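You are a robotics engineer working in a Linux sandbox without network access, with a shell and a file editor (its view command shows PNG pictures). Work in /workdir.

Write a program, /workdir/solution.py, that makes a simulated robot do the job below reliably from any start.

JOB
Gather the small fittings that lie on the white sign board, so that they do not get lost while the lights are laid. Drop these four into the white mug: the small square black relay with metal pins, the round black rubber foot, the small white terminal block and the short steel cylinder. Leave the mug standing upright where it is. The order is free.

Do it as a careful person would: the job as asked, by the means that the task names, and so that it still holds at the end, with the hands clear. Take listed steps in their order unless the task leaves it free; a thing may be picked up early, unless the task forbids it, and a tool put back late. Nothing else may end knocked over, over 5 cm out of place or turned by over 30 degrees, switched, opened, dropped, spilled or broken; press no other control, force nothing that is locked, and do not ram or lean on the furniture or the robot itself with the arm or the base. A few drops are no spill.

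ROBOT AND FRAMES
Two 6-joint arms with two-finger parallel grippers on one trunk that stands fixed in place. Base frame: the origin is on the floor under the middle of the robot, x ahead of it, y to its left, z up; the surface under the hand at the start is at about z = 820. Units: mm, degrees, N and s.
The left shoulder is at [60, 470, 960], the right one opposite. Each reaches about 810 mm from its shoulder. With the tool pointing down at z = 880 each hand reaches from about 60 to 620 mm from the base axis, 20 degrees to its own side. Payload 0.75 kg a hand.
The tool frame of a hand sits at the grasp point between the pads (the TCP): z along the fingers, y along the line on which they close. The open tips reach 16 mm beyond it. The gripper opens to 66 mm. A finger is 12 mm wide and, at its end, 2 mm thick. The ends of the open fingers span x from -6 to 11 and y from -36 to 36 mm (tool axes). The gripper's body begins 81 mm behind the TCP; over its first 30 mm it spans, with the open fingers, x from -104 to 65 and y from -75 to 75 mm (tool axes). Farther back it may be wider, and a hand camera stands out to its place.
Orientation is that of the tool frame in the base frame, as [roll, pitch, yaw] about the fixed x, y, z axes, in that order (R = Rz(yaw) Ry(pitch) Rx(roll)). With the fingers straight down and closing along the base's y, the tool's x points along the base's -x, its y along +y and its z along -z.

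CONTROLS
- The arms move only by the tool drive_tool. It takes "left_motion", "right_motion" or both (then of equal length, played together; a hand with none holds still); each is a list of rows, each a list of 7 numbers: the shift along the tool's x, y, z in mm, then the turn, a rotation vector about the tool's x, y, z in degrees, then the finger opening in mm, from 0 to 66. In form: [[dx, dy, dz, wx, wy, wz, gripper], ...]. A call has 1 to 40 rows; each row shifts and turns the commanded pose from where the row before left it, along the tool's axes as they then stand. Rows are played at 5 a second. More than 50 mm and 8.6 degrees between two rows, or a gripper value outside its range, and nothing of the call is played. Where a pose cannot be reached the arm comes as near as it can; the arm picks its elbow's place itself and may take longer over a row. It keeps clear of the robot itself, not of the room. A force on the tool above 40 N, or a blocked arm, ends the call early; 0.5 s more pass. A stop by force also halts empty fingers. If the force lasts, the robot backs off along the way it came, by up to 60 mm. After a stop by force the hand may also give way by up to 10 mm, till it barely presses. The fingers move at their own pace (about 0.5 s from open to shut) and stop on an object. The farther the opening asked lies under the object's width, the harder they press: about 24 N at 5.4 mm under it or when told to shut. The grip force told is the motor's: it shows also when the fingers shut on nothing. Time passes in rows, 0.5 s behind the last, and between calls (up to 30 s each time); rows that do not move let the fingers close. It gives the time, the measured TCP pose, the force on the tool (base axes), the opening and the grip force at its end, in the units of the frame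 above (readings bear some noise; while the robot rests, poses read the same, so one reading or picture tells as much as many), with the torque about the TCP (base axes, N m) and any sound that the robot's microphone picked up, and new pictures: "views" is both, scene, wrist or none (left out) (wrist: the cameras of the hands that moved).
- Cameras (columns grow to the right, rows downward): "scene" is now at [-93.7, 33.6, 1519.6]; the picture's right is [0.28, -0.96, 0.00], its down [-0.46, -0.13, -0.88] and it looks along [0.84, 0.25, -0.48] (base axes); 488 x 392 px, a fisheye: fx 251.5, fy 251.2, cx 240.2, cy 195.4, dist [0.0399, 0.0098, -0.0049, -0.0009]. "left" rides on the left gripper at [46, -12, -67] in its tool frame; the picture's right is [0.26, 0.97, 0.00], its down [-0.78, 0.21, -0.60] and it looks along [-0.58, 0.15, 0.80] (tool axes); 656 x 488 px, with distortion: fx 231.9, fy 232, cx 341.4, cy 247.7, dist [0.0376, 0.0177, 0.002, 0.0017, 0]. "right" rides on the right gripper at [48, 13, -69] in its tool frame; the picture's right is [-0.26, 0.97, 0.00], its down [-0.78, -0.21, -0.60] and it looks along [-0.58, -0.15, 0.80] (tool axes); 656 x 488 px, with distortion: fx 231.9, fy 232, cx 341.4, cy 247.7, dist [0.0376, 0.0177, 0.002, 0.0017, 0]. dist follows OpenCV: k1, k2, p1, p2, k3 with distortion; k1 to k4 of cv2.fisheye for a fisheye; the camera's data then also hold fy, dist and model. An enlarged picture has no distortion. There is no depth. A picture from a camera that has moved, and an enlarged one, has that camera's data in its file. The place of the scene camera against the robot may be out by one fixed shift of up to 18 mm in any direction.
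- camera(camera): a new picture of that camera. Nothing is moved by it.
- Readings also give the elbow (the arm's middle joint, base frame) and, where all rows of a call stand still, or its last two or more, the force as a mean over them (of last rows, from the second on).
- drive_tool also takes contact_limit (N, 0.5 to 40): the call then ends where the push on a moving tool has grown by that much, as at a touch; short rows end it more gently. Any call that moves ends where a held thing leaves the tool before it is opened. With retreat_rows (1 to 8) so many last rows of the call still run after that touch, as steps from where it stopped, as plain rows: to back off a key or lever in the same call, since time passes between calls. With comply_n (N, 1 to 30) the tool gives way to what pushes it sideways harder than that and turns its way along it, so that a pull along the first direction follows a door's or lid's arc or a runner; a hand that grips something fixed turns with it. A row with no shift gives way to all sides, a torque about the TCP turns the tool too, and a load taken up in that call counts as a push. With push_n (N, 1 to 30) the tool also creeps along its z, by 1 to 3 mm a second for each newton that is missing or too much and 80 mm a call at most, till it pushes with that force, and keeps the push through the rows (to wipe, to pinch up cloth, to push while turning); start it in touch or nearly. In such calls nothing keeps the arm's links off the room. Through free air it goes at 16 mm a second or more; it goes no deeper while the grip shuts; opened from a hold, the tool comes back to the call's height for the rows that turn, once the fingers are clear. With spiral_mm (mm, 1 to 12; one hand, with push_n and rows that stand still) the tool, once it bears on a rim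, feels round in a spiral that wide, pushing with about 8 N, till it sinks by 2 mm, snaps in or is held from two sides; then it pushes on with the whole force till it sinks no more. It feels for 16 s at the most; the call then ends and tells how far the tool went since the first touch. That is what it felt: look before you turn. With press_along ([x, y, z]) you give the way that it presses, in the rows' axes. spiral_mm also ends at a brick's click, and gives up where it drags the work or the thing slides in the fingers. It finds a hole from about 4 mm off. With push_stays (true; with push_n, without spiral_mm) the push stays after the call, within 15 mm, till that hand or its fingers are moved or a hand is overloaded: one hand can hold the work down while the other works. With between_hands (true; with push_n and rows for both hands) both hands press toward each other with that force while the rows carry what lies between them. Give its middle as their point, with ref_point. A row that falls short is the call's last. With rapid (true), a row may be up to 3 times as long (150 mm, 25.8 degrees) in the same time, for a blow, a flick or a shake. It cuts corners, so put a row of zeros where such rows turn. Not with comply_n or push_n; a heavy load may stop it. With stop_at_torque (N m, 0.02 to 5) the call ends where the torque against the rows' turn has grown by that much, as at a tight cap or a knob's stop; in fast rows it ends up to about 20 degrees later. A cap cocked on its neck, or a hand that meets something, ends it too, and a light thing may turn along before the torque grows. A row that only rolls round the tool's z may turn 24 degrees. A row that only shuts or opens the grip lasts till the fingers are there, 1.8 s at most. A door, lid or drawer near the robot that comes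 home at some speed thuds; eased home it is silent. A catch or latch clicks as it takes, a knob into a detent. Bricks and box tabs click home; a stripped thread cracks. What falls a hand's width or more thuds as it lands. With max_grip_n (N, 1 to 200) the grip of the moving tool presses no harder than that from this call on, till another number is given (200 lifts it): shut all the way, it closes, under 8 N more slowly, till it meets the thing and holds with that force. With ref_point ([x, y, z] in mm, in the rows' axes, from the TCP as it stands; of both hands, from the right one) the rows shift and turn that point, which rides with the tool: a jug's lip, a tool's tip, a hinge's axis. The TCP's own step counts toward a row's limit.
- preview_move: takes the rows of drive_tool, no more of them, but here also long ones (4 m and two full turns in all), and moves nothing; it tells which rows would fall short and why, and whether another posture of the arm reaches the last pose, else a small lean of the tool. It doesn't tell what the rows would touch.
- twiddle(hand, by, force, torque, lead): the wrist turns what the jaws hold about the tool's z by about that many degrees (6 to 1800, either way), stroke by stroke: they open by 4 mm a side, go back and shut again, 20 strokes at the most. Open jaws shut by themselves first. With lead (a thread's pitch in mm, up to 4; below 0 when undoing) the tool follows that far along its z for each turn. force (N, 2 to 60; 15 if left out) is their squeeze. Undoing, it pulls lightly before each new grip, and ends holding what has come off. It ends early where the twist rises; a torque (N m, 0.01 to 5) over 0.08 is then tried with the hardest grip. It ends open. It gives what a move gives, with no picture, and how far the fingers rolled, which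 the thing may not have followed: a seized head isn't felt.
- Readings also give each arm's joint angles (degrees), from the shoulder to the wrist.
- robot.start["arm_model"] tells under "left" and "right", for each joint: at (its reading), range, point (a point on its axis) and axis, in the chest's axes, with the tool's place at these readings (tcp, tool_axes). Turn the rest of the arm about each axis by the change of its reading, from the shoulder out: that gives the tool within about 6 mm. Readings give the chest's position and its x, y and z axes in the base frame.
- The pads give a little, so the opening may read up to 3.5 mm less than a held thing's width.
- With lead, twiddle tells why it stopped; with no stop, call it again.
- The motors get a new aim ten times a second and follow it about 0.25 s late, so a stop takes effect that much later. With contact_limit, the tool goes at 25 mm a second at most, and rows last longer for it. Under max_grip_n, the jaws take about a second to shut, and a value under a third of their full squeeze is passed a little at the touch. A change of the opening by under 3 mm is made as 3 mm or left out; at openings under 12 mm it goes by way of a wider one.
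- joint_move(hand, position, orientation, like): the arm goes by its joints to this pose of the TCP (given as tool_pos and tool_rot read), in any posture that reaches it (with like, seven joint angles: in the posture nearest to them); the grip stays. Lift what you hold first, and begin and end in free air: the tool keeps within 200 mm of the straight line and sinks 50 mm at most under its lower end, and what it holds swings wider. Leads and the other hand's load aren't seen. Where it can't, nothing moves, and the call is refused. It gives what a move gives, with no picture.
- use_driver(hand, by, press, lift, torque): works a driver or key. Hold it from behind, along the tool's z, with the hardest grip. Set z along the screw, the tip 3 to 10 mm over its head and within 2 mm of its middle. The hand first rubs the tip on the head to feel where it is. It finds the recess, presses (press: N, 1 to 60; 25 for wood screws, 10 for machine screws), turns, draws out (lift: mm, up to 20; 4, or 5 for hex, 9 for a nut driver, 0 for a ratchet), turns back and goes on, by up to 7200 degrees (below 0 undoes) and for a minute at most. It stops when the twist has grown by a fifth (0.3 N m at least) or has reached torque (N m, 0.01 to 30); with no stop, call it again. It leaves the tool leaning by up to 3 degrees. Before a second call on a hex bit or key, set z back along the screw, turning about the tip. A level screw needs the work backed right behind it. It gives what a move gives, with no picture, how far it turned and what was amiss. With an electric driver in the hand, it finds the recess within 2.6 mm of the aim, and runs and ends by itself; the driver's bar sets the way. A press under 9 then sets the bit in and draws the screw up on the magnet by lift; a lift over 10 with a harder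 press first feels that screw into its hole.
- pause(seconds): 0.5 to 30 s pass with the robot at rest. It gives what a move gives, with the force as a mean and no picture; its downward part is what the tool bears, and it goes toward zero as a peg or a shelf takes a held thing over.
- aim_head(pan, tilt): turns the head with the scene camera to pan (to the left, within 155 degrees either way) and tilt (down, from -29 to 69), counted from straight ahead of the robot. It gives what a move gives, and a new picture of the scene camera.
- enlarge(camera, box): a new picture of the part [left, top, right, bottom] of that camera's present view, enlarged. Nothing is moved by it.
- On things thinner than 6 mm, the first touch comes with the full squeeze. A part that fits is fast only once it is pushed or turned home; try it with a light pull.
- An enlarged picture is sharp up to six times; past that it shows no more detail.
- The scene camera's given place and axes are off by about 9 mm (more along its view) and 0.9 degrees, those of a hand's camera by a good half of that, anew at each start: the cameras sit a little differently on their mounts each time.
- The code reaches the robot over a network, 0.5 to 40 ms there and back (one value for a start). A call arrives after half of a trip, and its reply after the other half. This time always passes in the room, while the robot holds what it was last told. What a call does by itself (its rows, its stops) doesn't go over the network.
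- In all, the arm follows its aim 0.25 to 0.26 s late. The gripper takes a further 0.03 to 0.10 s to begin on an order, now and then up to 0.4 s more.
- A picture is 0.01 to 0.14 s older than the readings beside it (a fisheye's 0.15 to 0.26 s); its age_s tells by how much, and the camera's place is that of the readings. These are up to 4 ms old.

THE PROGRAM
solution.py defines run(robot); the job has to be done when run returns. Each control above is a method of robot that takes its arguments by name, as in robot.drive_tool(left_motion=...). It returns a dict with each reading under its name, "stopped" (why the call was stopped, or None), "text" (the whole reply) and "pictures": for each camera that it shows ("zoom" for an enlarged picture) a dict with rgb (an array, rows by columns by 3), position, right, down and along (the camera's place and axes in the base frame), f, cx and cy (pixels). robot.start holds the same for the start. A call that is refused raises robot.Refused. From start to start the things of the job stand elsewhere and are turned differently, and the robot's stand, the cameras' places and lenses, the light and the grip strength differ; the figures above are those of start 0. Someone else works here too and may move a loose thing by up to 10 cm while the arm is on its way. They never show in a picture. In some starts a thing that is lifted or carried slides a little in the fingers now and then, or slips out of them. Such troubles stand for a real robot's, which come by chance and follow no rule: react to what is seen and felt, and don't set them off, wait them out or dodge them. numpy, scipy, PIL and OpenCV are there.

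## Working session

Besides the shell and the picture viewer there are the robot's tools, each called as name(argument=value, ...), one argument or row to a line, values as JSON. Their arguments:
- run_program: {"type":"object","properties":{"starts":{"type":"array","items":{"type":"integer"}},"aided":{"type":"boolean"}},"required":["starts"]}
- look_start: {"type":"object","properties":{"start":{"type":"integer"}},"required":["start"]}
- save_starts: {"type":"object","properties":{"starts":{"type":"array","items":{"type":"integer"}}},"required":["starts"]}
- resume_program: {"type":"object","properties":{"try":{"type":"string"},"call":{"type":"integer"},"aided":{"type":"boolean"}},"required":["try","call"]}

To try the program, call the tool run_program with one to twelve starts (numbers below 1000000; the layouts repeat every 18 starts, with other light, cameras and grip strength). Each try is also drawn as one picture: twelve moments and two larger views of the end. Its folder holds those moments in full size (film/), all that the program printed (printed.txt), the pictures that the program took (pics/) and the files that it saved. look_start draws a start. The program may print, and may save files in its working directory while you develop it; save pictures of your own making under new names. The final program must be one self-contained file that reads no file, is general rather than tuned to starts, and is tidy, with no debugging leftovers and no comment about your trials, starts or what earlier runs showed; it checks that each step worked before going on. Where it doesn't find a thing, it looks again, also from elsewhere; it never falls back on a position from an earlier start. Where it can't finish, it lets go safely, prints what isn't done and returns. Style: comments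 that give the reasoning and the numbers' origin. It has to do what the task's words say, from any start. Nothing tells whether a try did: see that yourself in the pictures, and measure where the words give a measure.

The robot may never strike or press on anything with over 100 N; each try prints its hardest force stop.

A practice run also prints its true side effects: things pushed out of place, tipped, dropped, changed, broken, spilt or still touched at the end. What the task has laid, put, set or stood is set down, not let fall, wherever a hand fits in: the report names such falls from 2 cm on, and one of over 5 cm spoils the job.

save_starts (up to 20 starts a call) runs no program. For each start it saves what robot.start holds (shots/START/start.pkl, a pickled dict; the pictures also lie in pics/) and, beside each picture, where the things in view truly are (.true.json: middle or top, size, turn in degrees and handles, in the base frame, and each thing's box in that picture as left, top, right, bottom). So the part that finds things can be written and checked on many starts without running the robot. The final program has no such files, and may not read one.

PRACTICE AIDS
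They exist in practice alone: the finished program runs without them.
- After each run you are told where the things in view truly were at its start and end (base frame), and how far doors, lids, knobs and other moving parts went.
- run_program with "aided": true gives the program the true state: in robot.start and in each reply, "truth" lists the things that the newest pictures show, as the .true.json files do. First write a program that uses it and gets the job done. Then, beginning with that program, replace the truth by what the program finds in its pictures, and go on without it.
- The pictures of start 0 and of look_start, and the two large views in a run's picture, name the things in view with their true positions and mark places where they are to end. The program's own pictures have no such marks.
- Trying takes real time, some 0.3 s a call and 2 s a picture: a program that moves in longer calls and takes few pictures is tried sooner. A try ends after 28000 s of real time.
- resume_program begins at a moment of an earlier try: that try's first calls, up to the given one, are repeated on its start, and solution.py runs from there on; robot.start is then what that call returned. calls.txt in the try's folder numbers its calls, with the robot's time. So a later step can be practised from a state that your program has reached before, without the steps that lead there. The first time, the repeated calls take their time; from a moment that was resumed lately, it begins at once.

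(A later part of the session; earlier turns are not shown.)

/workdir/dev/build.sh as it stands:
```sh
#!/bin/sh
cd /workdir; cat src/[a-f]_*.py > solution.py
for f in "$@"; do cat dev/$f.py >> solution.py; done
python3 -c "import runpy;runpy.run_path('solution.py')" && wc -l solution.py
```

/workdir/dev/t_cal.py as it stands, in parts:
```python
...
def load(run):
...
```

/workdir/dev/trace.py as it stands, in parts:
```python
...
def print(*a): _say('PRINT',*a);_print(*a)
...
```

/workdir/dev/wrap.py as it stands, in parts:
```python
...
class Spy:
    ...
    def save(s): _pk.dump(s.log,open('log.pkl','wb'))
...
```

resume_program(
  try="018_start307",
  call=167,
)

```text
start 307: the program ran to its end; ended at 241 s after 19 calls; force stops 0; side effects: none; picture: runs/027_start307/film.png
truly, at the start (base frame, mm): small black relay middle [432.0, 57.0, 824.0], turned 118.0 degrees; mug middle [462.0, -36.0, 867.0], turned -144.0 degrees; terminal block middle [567.0, -164.0, 826.0], turned 116.0 degrees; rubber bumper middle [674.0, 175.0, 824.0], turned -22.0 degrees; steel sign standoff middle [461.0, -228.0, 829.0], turned 101.0 degrees; curled blue liner scrap middle [405.0, -419.0, 834.0], its own corners [[438.0, -492.0, 837.0], [435.0, -389.0, 829.0], [439.0, -387.0, 827.0], [438.0, -487.0, 837.0]], 66% lying open; self-adhesive light strip middle [534.0, -390.0, 829.0], its own corners [[502.0, -395.0, 821.0], [881.0, -255.0, 823.0], [881.0, -255.0, 829.0], [501.0, -399.0, 821.0]], 98% lying open; blue backing liner middle [535.0, -390.0, 829.0], its own corners [[462.0, -379.0, 826.0], [880.0, -254.0, 823.0], [880.0, -254.0, 829.0], [461.0, -383.0, 822.0]], 99% lying open
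truly, at the end (base frame, mm): small black relay middle [460.0, -35.0, 831.0], turned 15.0 degrees; mug middle [463.0, -36.0, 867.0], turned -144.0 degrees; terminal block middle [464.0, -11.0, 833.0], turned -162.0 degrees; rubber bumper middle [483.0, -30.0, 836.0], turned -43.0 degrees; steel sign standoff middle [493.0, -13.0, 836.0], turned 113.0 degrees; black smartphone middle [693.0, 27.0, 825.0], turned -134.0 degrees; silver foil pouch middle [815.0, 62.0, 825.0]; self-adhesive light strip middle [534.0, -390.0, 829.0], its own corners [[502.0, -395.0, 821.0], [881.0, -255.0, 823.0], [881.0, -255.0, 829.0], [501.0, -399.0, 821.0]], 98% lying open; blue backing liner middle [535.0, -390.0, 829.0], its own corners [[462.0, -379.0, 826.0], [880.0, -254.0, 823.0], [880.0, -254.0, 829.0], [461.0, -383.0, 822.0]], 99% lying open
truly, parts that move: black smartphone side button slides from 0 (shut) to 1 (open) mm: -0 at the start, -0 to -0 on the way, -0 at the end
```

```bash
cd /workdir && dev/build.sh && md5sum solution.py /tmp/final_candidate.py && python3 - <<'E'
from PIL import Image, ImageDraw
import glob
fs=sorted(glob.glob('runs/02[1-9]*/peek.png'))
W,H=390,291
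m=Image.new('RGB',(W*4,H*2))
for k,f in enumerate(fs):
    im=Image.open(f).convert('RGB').point(lambda v:int(255*(v/255)**0.6)).resize((W,H)); ImageDraw.Draw(im).text((4,4),f,fill=(255,0,0)); m.paste(im,((k%4)*W,(k//4)*H))
m.save('/tmp/m.png')
E
```

```text
1410 solution.py
8d827f4cbe7d1b8b927c31ab1bb10c15  solution.py
8d827f4cbe7d1b8b927c31ab1bb10c15  /tmp/final_candidate.py
```

View /tmp/m.png

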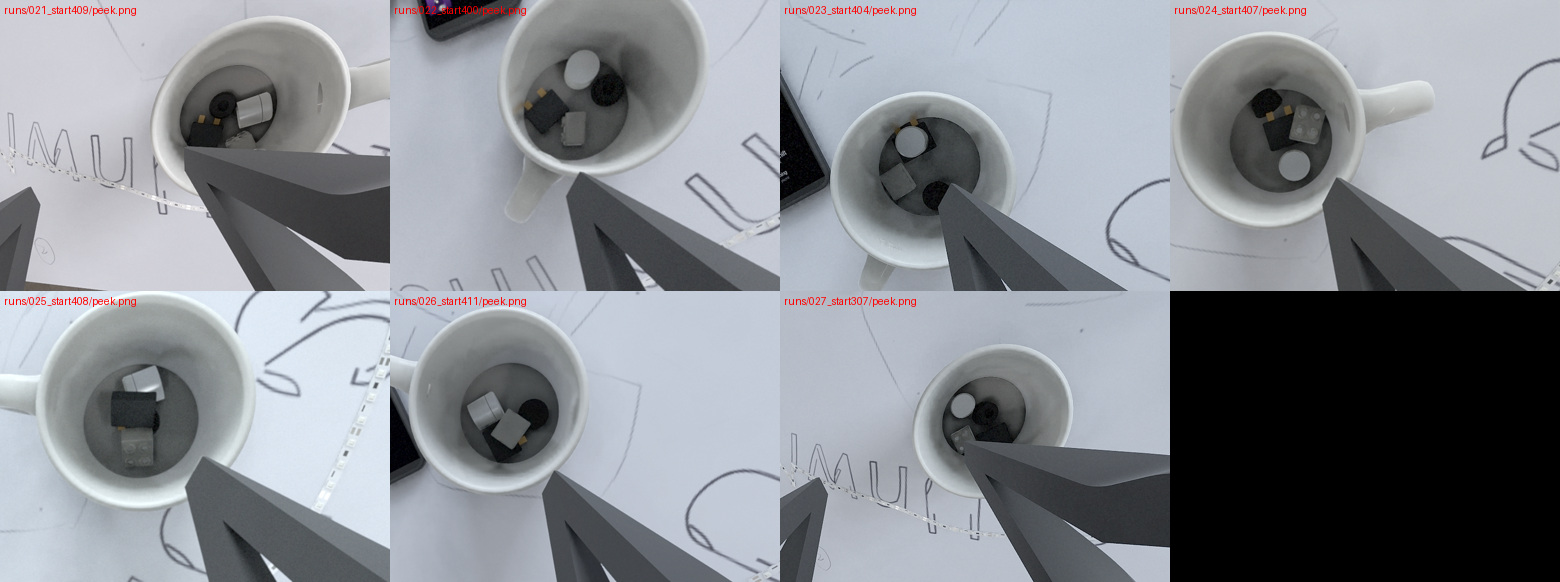

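run_program(
  starts=[412,413,414,415,416,417],
  aided=false,
)

```text
start 412: the program ran to its end; ended at 242 s after 169 calls; force stops 0; side effects: none; picture: runs/028_start412/film.png
truly, at the start (base frame, mm): small black relay middle [456.0, 93.0, 824.0], turned -19.0 degrees; mug middle [574.0, 107.0, 867.0], turned 179.0 degrees; terminal block middle [537.0, -24.0, 826.0], turned 84.0 degrees; rubber bumper middle [545.0, 298.0, 824.0], turned -153.0 degrees; steel sign standoff middle [361.0, -6.0, 829.0], turned -101.0 degrees; curled blue liner scrap middle [455.0, -369.0, 834.0], its own corners [[488.0, -442.0, 837.0], [485.0, -339.0, 829.0], [489.0, -337.0, 827.0], [488.0, -437.0, 837.0]], 66% lying open
truly, at the end (base frame, mm): small black relay middle [588.0, 92.0, 831.0], turned -90.0 degrees; mug middle [574.0, 107.0, 867.0], turned 179.0 degrees; terminal block middle [588.0, 119.0, 835.0], turned -81.0 degrees; steel sign standoff middle [610.0, 122.0, 836.0], turned -139.0 degrees; curled blue liner scrap middle [455.0, -369.0, 834.0], its own corners [[488.0, -442.0, 837.0], [485.0, -339.0, 829.0], [489.0, -337.0, 827.0], [488.0, -437.0, 837.0]], 66% lying open; self-adhesive light strip middle [584.0, -340.0, 829.0], its own corners [[552.0, -345.0, 821.0], [931.0, -205.0, 823.0], [931.0, -205.0, 829.0], [551.0, -349.0, 821.0]], 98% lying open; blue backing liner middle [585.0, -340.0, 829.0], its own corners [[512.0, -329.0, 826.0], [930.0, -204.0, 823.0], [930.0, -204.0, 829.0], [511.0, -333.0, 822.0]], 99% lying open
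truly, parts that move: black smartphone side button slides from 0 (shut) to 1 (open) mm: -0 at the start, -0 to -0 on the way, -0 at the end
Setback: the steel cylinder is not where it was seen
The relay is in the mug.
The rubber foot is in the mug.
The terminal block is in the mug.
The steel cylinder is in the mug.

start 413: the program ran to its end; ended at 339 s after 219 calls; force stops 0; side effects: none; picture: runs/028_start413/film.png
truly, at the start (base frame, mm): small black relay middle [422.0, 326.0, 824.0], turned -164.0 degrees; mug middle [458.0, 110.0, 867.0], turned 157.0 degrees; terminal block middle [550.0, -66.0, 826.0], turned 130.0 degrees; rubber bumper middle [593.0, 321.0, 824.0], turned -154.0 degrees; steel sign standoff middle [543.0, 25.0, 829.0], turned -152.0 degrees; curled blue liner scrap middle [405.0, -319.0, 834.0], its own corners [[438.0, -392.0, 837.0], [435.0, -289.0, 829.0], [439.0, -287.0, 827.0], [438.0, -387.0, 837.0]], 66% lying open; self-adhesive light strip middle [533.0, -290.0, 829.0], its own corners [[502.0, -295.0, 821.0], [881.0, -155.0, 823.0], [881.0, -155.0, 829.0], [500.0, -300.0, 821.0]], 98% lying open; blue backing liner middle [535.0, -290.0, 829.0], its own corners [[462.0, -279.0, 826.0], [880.0, -154.0, 823.0], [880.0, -154.0, 829.0], [461.0, -283.0, 822.0]], 99% lying open
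truly, at the end (base frame, mm): small black relay middle [490.0, 89.0, 831.0], turned 142.0 degrees; mug middle [458.0, 110.0, 867.0], turned 157.0 degrees; terminal block middle [483.0, 125.0, 833.0], turned 164.0 degrees; rubber bumper middle [479.0, 106.0, 831.0], turned 173.0 degrees; steel sign standoff middle [457.0, 117.0, 836.0], turned -56.0 degrees; curled blue liner scrap middle [405.0, -319.0, 834.0], its own corners [[438.0, -392.0, 837.0], [435.0, -289.0, 829.0], [439.0, -287.0, 827.0], [438.0, -387.0, 837.0]], 66% lying open; self-adhesive light strip middle [533.0, -290.0, 829.0], its own corners [[502.0, -295.0, 821.0], [881.0, -155.0, 823.0], [881.0, -155.0, 829.0], [500.0, -300.0, 821.0]], 98% lying open; blue backing liner middle [535.0, -290.0, 829.0], its own corners [[462.0, -279.0, 826.0], [880.0, -154.0, 823.0], [880.0, -154.0, 829.0], [461.0, -283.0, 822.0]], 99% lying open
truly, parts that move: black smartphone side button slides from 0 (shut) to 1 (open) mm: -0 at the start, -0 to -0 on the way, -0 at the end
Setback: the right hand did not get down to its place
The relay is in the mug.
The rubber foot is in the mug.
The terminal block is in the mug.
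The steel cylinder is in the mug.

start 414: the program ran to its end; ended at 246 s after 165 calls; force stops 0; side effects: none; picture: runs/028_start414/film.png
truly, at the start (base frame, mm): mug middle [511.0, 78.0, 867.0], turned -179.0 degrees; terminal block middle [666.0, -114.0, 826.0], turned 51.0 degrees; rubber bumper middle [500.0, 199.0, 824.0], turned -3.0 degrees; curled blue liner scrap middle [405.0, -369.0, 834.0], its own corners [[438.0, -442.0, 837.0], [435.0, -339.0, 829.0], [439.0, -337.0, 827.0], [438.0, -437.0, 837.0]], 66% lying open; self-adhesive light strip middle [534.0, -340.0, 829.0], its own corners [[502.0, -345.0, 821.0], [881.0, -205.0, 823.0], [881.0, -205.0, 829.0], [501.0, -349.0, 821.0]], 98% lying open; blue backing liner middle [535.0, -340.0, 829.0], its own corners [[462.0, -329.0, 826.0], [880.0, -204.0, 823.0], [880.0, -204.0, 829.0], [461.0, -333.0, 822.0]], 99% lying open
truly, at the end (base frame, mm): mug middle [511.0, 78.0, 867.0], turned -179.0 degrees; terminal block middle [547.0, 65.0, 840.0], turned 55.0 degrees; rubber bumper middle [534.0, 75.0, 831.0], turned -11.0 degrees; steel sign standoff middle [525.0, 79.0, 845.0], turned -85.0 degrees; curled blue liner scrap middle [405.0, -369.0, 834.0], its own corners [[438.0, -442.0, 837.0], [435.0, -339.0, 829.0], [439.0, -337.0, 827.0], [438.0, -437.0, 837.0]], 66% lying open; self-adhesive light strip middle [534.0, -340.0, 829.0], its own corners [[502.0, -345.0, 821.0], [881.0, -205.0, 823.0], [881.0, -205.0, 829.0], [501.0, -349.0, 821.0]], 98% lying open; blue backing liner middle [535.0, -340.0, 829.0], its own corners [[462.0, -329.0, 826.0], [880.0, -204.0, 823.0], [880.0, -204.0, 829.0], [461.0, -333.0, 822.0]], 99% lying open
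truly, parts that move: black smartphone side button slides from 0 (shut) to 1 (open) mm: -0 at the start, -0 to -0 on the way, -0 at the end
The relay is in the mug.
The rubber foot is in the mug.
The terminal block is in the mug.
The steel cylinder is in the mug.

start 415: the program ran to its end; ended at 229 s after 163 calls; force stops 0; side effects: none; picture: runs/028_start415/film.png
truly, at the start (base frame, mm): small black relay middle [432.0, 57.0, 824.0], turned 118.0 degrees; mug middle [462.0, -37.0, 867.0], turned -144.0 degrees; terminal block middle [567.0, -164.0, 826.0], turned 116.0 degrees; rubber bumper middle [674.0, 175.0, 824.0], turned -22.0 degrees; steel sign standoff middle [461.0, -228.0, 829.0], turned 101.0 degrees; curled blue liner scrap middle [405.0, -419.0, 834.0], its own corners [[438.0, -492.0, 837.0], [435.0, -389.0, 829.0], [439.0, -387.0, 827.0], [438.0, -487.0, 837.0]], 66% lying open
truly, at the end (base frame, mm): small black relay middle [491.0, -38.0, 836.0], turned 55.0 degrees; mug middle [463.0, -36.0, 867.0], turned -144.0 degrees; terminal block middle [493.0, -12.0, 833.0], turned 157.0 degrees; rubber bumper middle [471.0, -27.0, 831.0], turned 58.0 degrees; steel sign standoff middle [462.0, -44.0, 836.0], turned 120.0 degrees; curled blue liner scrap middle [405.0, -419.0, 834.0], its own corners [[438.0, -492.0, 837.0], [435.0, -389.0, 829.0], [439.0, -387.0, 827.0], [438.0, -487.0, 837.0]], 66% lying open; self-adhesive light strip middle [533.0, -390.0, 829.0], its own corners [[502.0, -395.0, 821.0], [881.0, -255.0, 823.0], [881.0, -255.0, 829.0], [500.0, -400.0, 821.0]], 98% lying open; blue backing liner middle [535.0, -390.0, 829.0], its own corners [[462.0, -379.0, 826.0], [880.0,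 -254.0, 823.0], [880.0, -254.0, 829.0], [461.0, -383.0, 822.0]], 99% lying open
truly, parts that move: black smartphone side button slides from 0 (shut) to 1 (open) mm: -0 at the start, -0 to -0 on the way, -0 at the end
Setback: the relay is not where it was seen
The relay is in the mug.
The rubber foot is in the mug.
The terminal block is in the mug.
The steel cylinder is in the mug.

start 416: the program ran to its end; ended at 300 s after 186 calls; force stops 0; side effects: none; picture: runs/028_start416/film.png
truly, at the start (base frame, mm): small black relay middle [574.0, 195.0, 824.0], turned 17.0 degrees; mug middle [461.0, 118.0, 867.0], turned -126.0 degrees; terminal block middle [518.0, -1.0, 826.0], turned -157.0 degrees; rubber bumper middle [511.0, 273.0, 824.0], turned 28.0 degrees; steel sign standoff middle [570.0, -56.0, 829.0], turned -133.0 degrees; curled blue liner scrap middle [405.0, -319.0, 834.0], its own corners [[438.0, -392.0, 837.0], [435.0, -289.0, 829.0], [439.0, -287.0, 827.0], [438.0, -387.0, 837.0]], 66% lying open; self-adhesive light strip middle [534.0, -290.0, 829.0], its own corners [[502.0, -295.0, 821.0], [881.0, -155.0, 823.0], [881.0, -155.0, 829.0], [501.0, -299.0, 821.0]], 98% lying open; blue backing liner middle [535.0, -290.0, 829.0], its own corners [[462.0, -279.0, 826.0], [880.0, -154.0, 823.0], [880.0, -154.0, 829.0], [461.0, -283.0, 822.0]], 99% lying open
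truly, at the end (base frame, mm): small black relay middle [473.0, 128.0, 836.0], turned -67.0 degrees; mug middle [461.0, 118.0, 867.0], turned -126.0 degrees; terminal block middle [492.0, 117.0, 837.0], turned -102.0 degrees; rubber bumper middle [450.0, 123.0, 831.0], turned 28.0 degrees; steel sign standoff middle [489.0, 140.0, 836.0], turned -52.0 degrees; curled blue liner scrap middle [405.0, -319.0, 834.0], its own corners [[438.0, -392.0, 837.0], [435.0, -289.0, 829.0], [439.0, -287.0, 827.0], [438.0, -387.0, 837.0]], 66% lying open; self-adhesive light strip middle [534.0, -290.0, 829.0], its own corners [[502.0, -295.0, 821.0], [881.0, -155.0, 823.0], [881.0, -155.0, 829.0], [501.0, -299.0, 821.0]], 98% lying open; blue backing liner middle [535.0, -290.0, 829.0], its own corners [[462.0, -279.0, 826.0], [880.0, -154.0, 823.0], [880.0, -154.0, 829.0], [461.0, -283.0, 822.0]], 99% lying open
truly, parts that move: black smartphone side button slides from 0 (shut) to 1 (open) mm: -0 at the start, -0 to -0 on the way, -0 at the end
The relay is in the mug.
The rubber foot is in the mug.
The terminal block is in the mug.
The steel cylinder is in the mug.

start 417: the program ran to its end; ended at 241 s after 166 calls; force stops 0; side effects: none; picture: runs/028_start417/film.png
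truly, at the start (base frame, mm): small black relay middle [457.0, 226.0, 824.0], turned 46.0 degrees; mug middle [557.0, 52.0, 867.0], turned -93.0 degrees; terminal block middle [568.0, -68.0, 826.0], turned -26.0 degrees; rubber bumper middle [638.0, 243.0, 824.0], turned 33.0 degrees; steel sign standoff middle [381.0, -55.0, 829.0], turned 174.0 degrees; curled blue liner scrap middle [405.0, -319.0, 834.0], its own corners [[438.0, -392.0, 837.0], [435.0, -289.0, 829.0], [439.0, -287.0, 827.0], [438.0, -387.0, 837.0]], 66% lying open; self-adhesive light strip middle [534.0, -290.0, 829.0], its own corners [[502.0, -295.0, 821.0], [881.0, -155.0, 823.0], [881.0, -155.0, 829.0], [501.0, -299.0, 821.0]], 98% lying open; blue backing liner middle [535.0, -290.0, 829.0], its own corners [[462.0, -279.0, 826.0], [880.0, -154.0, 823.0], [880.0, -154.0, 829.0], [461.0, -283.0, 822.0]], 99% lying open
truly, at the end (base frame, mm): small black relay middle [564.0, 73.0, 831.0], turned -61.0 degrees; mug middle [557.0, 52.0, 867.0], turned -93.0 degrees; terminal block middle [558.0, 69.0, 861.0], turned -36.0 degrees; rubber bumper middle [564.0, 48.0, 831.0], turned -3.0 degrees; steel sign standoff middle [560.0, 66.0, 845.0], turned 150.0 degrees; curled blue liner scrap middle [405.0, -319.0, 834.0], its own corners [[438.0, -392.0, 837.0], [435.0, -289.0, 829.0], [439.0, -287.0, 827.0], [438.0, -387.0, 837.0]], 66% lying open; self-adhesive light strip middle [534.0, -290.0, 829.0], its own corners [[502.0, -295.0, 821.0], [881.0, -155.0, 823.0], [881.0, -155.0, 829.0], [501.0, -299.0, 821.0]], 98% lying open; blue backing liner middle [535.0, -290.0, 829.0], its own corners [[462.0, -279.0, 826.0], [880.0, -154.0, 823.0], [880.0, -154.0, 829.0], [461.0, -283.0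, 822.0]], 99% lying open
truly, parts that move: black smartphone side button slides from 0 (shut) to 1 (open) mm: -0 at the start, -0 to -0 on the way, -0 at the end
The relay is in the mug.
The rubber foot is in the mug.
The terminal block is in the mug.
The steel cylinder is in the mug.
```

```bash
cd /workdir && python3 - <<'E'
from PIL import Image, ImageDraw
import glob,json,os
fs=[f for f in sorted(glob.glob('runs/019_start401/pics/*_zoom.png')) if json.load(open(f[:-4]+'.json'))['position'][2]<1000]
W,H=300,224
m=Image.new('RGB',(W*5,H*((len(fs)+4)//5)))
for k,f in enumerate(fs):
    j=json.load(open(f[:-4]+'.json')); print(os.path.basename(f),j['position'])
    im=Image.open(f).convert('RGB').resize((W,H)); ImageDraw.Draw(im).text((4,4),os.path.basename(f),fill=(255,0,0)); m.paste(im,((k%5)*W,(k//5)*H))
m.save('/tmp/m.png')
E
```

```text
067_zoom.png [342.1, -152.5, 944.2]
090_zoom.png [392.8, -14.2, 925.8]
113_zoom.png [366.2, -80.6, 927.3]
140_zoom.png [477.5, 136.7, 935.7]
164_zoom.png [368.8, -40.3, 943.5]
191_zoom.png [481.0, 36.0, 913.5]
217_zoom.png [360.1, -31.9, 940.0]
```

View /tmp/m.png

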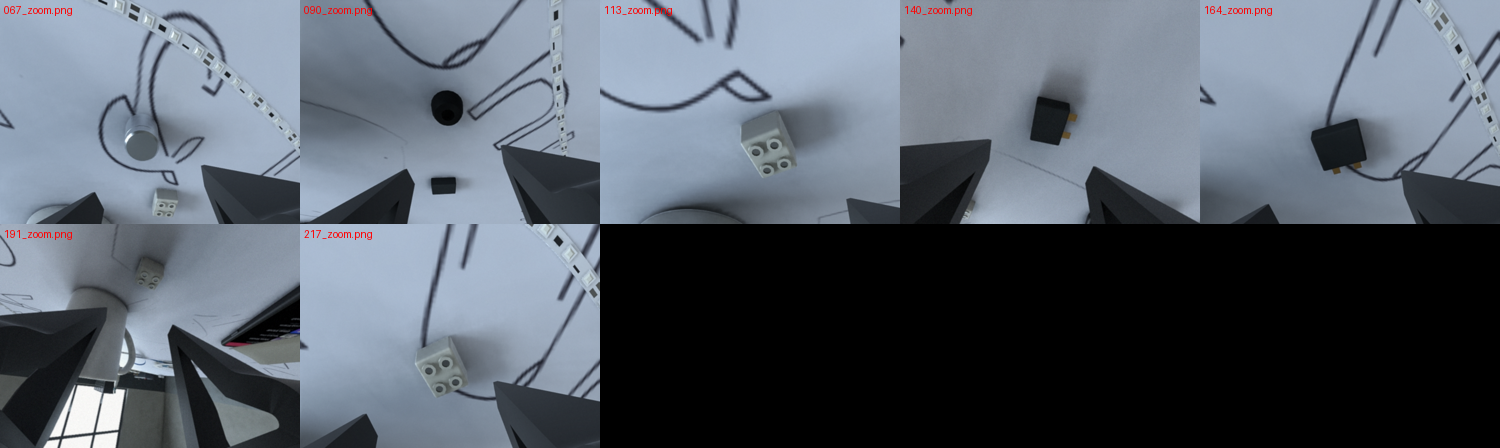

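```bash
cd /workdir && dev/build.sh peek && python3 - <<'E'
from PIL import Image, ImageDraw
import glob,json,os
fs=[f for f in sorted(glob.glob('runs/028_start413/pics/*_zoom.png')) if json.load(open(f[:-4]+'.json'))['position'][2]<1000]
W,H=300,224
m=Image.new('RGB',(W*4,H*((len(fs)+3)//4)))
for k,f in enumerate(fs):
    j=json.load(open(f[:-4]+'.json')); print(os.path.basename(f),j['position'])
    im=Image.open(f).convert('RGB').resize((W,H)); ImageDraw.Draw(im).text((4,4),os.path.basename(f),fill=(255,0,0)); m.paste(im,((k%4)*W,(k//4)*H))
m.save('/tmp/m.png')
E
ls runs/028_start413/pics | grep png | sed -n '28,200p' | sed 's/.png//' | tr '\n' ' '
```

```text
1434 solution.py
066_zoom.png [545.1, 318.8, 953.8]
093_zoom.png [379.2, 298.7, 950.0]
120_zoom.png [487.4, -115.2, 927.3]
145_zoom.png [254.6, -37.7, 945.9]
171_zoom.png [492.5, -49.5, 909.9]
199_zoom.png [491.8, -50.5, 910.4]
220_zoom.png [260.0, 148.3, 954.0]
046_right 049_zoom 050_zoom 051_zoom 052_zoom 053_zoom 054_zoom 055_zoom 056_zoom 057_zoom 058_zoom 059_zoom 060_zoom 063_zoom 065_zoom 066_zoom 076_left 088_zoom 092_zoom 093_zoom 102_left 114_zoom 119_zoom 120_zoom 129_zoom 140_zoom 141_left 144_zoom 145_zoom 154_left 165_zoom 170_zoom 171_zoom 179_zoom 180_zoom 181_zoom 182_zoom 183_zoom 184_zoom 185_zoom 186_zoom 187_zoom 188_zoom 189_zoom 190_zoom 193_zoom 198_zoom 199_zoom 206_zoom 207_right 217_zoom 219_zoom 220_zoom 229_left 238_zoom 239_zoom 240_zoom 241_zoom 242_zoom 243_zoom 244_zoom 245_zoom 246_zoom 247_zoom 248_zoom 249_zoom 
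```

resume_program(
  try="028_start412",
  call=169,
)

```text
start 412: the program ran to its end; ended at 254 s after 19 calls; force stops 0; side effects: none; picture: runs/029_start412/film.png
truly, at the start (base frame, mm): small black relay middle [456.0, 93.0, 824.0], turned -19.0 degrees; mug middle [574.0, 107.0, 867.0], turned 179.0 degrees; terminal block middle [537.0, -24.0, 826.0], turned 84.0 degrees; rubber bumper middle [545.0, 298.0, 824.0], turned -153.0 degrees; steel sign standoff middle [361.0, -6.0, 829.0], turned -101.0 degrees; curled blue liner scrap middle [455.0, -369.0, 834.0], its own corners [[488.0, -442.0, 837.0], [485.0, -339.0, 829.0], [489.0, -337.0, 827.0], [488.0, -437.0, 837.0]], 66% lying open
truly, at the end (base frame, mm): small black relay middle [588.0, 92.0, 831.0], turned -90.0 degrees; mug middle [574.0, 107.0, 867.0], turned 179.0 degrees; terminal block middle [588.0, 119.0, 835.0], turned -81.0 degrees; rubber bumper middle [572.0, 121.0, 836.0], turned -55.0 degrees; steel sign standoff middle [610.0, 122.0, 836.0], turned -139.0 degrees; black smartphone middle [743.0, 77.0, 825.0], turned -134.0 degrees; black smartphone side button middle [735.0, 33.0, 825.0], slid to -0.0 (shut 0.0, open 1.0); curled blue liner scrap middle [455.0, -369.0, 834.0], its own corners [[488.0, -442.0, 837.0], [485.0, -339.0, 829.0], [489.0, -337.0, 827.0], [488.0, -437.0, 837.0]], 66% lying open; silver foil pouch middle [865.0, 112.0, 825.0]; self-adhesive light strip middle [584.0, -340.0, 829.0], its own corners [[552.0, -345.0, 821.0], [931.0, -205.0, 823.0], [931.0, -205.0, 829.0], [551.0, -349.0, 821.0]], 98% lying open; blue backing liner middle [585.0, -340.0, 829.0], its own corners [[512.0, -329.0, 826.0], [930.0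, -204.0, 823.0], [930.0, -204.0, 829.0], [511.0, -333.0, 822.0]], 99% lying open
truly, parts that move: black smartphone side button slides from 0 (shut) to 1 (open) mm: -0 at the start, -0 to -0 on the way, -0 at the end
```

resume_program(
  try="028_start414",
  call=165,
)

```text
start 414: the program ran to its end; ended at 258 s after 19 calls; force stops 0; side effects: none; picture: runs/030_start414/film.png
truly, at the start (base frame, mm): mug middle [511.0, 78.0, 867.0], turned -179.0 degrees; terminal block middle [666.0, -114.0, 826.0], turned 51.0 degrees; rubber bumper middle [500.0, 199.0, 824.0], turned -3.0 degrees; curled blue liner scrap middle [405.0, -369.0, 834.0], its own corners [[438.0, -442.0, 837.0], [435.0, -339.0, 829.0], [439.0, -337.0, 827.0], [438.0, -437.0, 837.0]], 66% lying open; self-adhesive light strip middle [534.0, -340.0, 829.0], its own corners [[502.0, -345.0, 821.0], [881.0, -205.0, 823.0], [881.0, -205.0, 829.0], [501.0, -349.0, 821.0]], 98% lying open; blue backing liner middle [535.0, -340.0, 829.0], its own corners [[462.0, -329.0, 826.0], [880.0, -204.0, 823.0], [880.0, -204.0, 829.0], [461.0, -333.0, 822.0]], 99% lying open
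truly, at the end (base frame, mm): small black relay middle [517.0, 85.0, 831.0], turned -35.0 degrees; mug middle [511.0, 78.0, 867.0], turned -179.0 degrees; terminal block middle [547.0, 65.0, 840.0], turned 55.0 degrees; rubber bumper middle [534.0, 75.0, 831.0], turned -11.0 degrees; steel sign standoff middle [525.0, 79.0, 845.0], turned -85.0 degrees; black smartphone middle [693.0, 77.0, 825.0], turned -134.0 degrees; black smartphone side button middle [685.0, 33.0, 825.0], slid to -0.0 (shut 0.0, open 1.0); curled blue liner scrap middle [405.0, -369.0, 834.0], its own corners [[438.0, -442.0, 837.0], [435.0, -339.0, 829.0], [439.0, -337.0, 827.0], [438.0, -437.0, 837.0]], 66% lying open; silver foil pouch middle [815.0, 112.0, 825.0]; self-adhesive light strip middle [534.0, -340.0, 829.0], its own corners [[502.0, -345.0, 821.0], [881.0, -205.0, 823.0], [881.0, -205.0, 829.0], [501.0, -349.0, 821.0]], 98% lying open; blue backing liner middle [535.0, -340.0, 829.0], its own corners [[462.0, -329.0, 826.0], [880.0, -204.0, 823.0], [880.0, -204.0, 829.0], [461.0, -333.0, 822.0]], 99% lying open
truly, parts that move: black smartphone side button slides from 0 (shut) to 1 (open) mm: -0 at the start, -0 to -0 on the way, -0 at the end
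```

```bash
cd /workdir && dev/build.sh && md5sum solution.py /tmp/final_candidate.py runs/028_start417/solution.py
```

```text
1410 solution.py
8d827f4cbe7d1b8b927c31ab1bb10c15  solution.py
8d827f4cbe7d1b8b927c31ab1bb10c15  /tmp/final_candidate.py
8d827f4cbe7d1b8b927c31ab1bb10c15  runs/028_start417/solution.py
```

View /tmp/m.png

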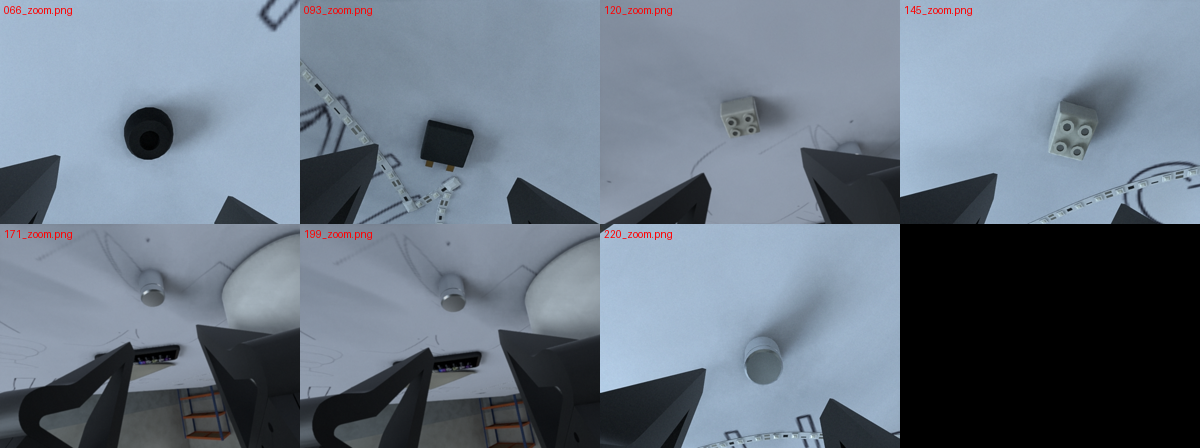

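```bash
cd /workdir && grep -nE 'open\(|imread|imwrite|pickle|truth|peek|TODO|debug|trial|start [0-9]' solution.py; echo "grep done"; grep -n 'print(' solution.py; python3 -m pyflakes solution.py 2>&1 | head -3; python3 -c "import ast;ast.parse(open('solution.py').read());print('parses')"; md5sum solution.py runs/0{18,19,28}_start*/solution.py | cut -c1-32 | uniq -c; cat runs/0{18,19,28}_start*/printed.txt | sort | uniq -c
```

```text
grep done
1388:            print(f"Setback: {setback}")
1395:                print(f"Not done: the {name} was last seen on the board.")
1397:                print(f"The {name} is in the mug.")
1399:                print(f"Not known to be done: the {name} is not in sight, nor was it let go in the mug.")
python3.13: No module named pyflakes
parses
     23 8d827f4cbe7d1b8b927c31ab1bb10c15
      1 Setback: the fingers closed to 0 mm, not on the terminal block
      3 Setback: the relay is not where it was seen
      1 Setback: the right hand did not get down to its place
      1 Setback: the steel cylinder is not where it was seen
      2 Setback: the terminal block is not where it was seen
     22 The relay is in the mug.
     22 The rubber foot is in the mug.
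     22 The steel cylinder is in the mug.
     22 The terminal block is in the mug.
```

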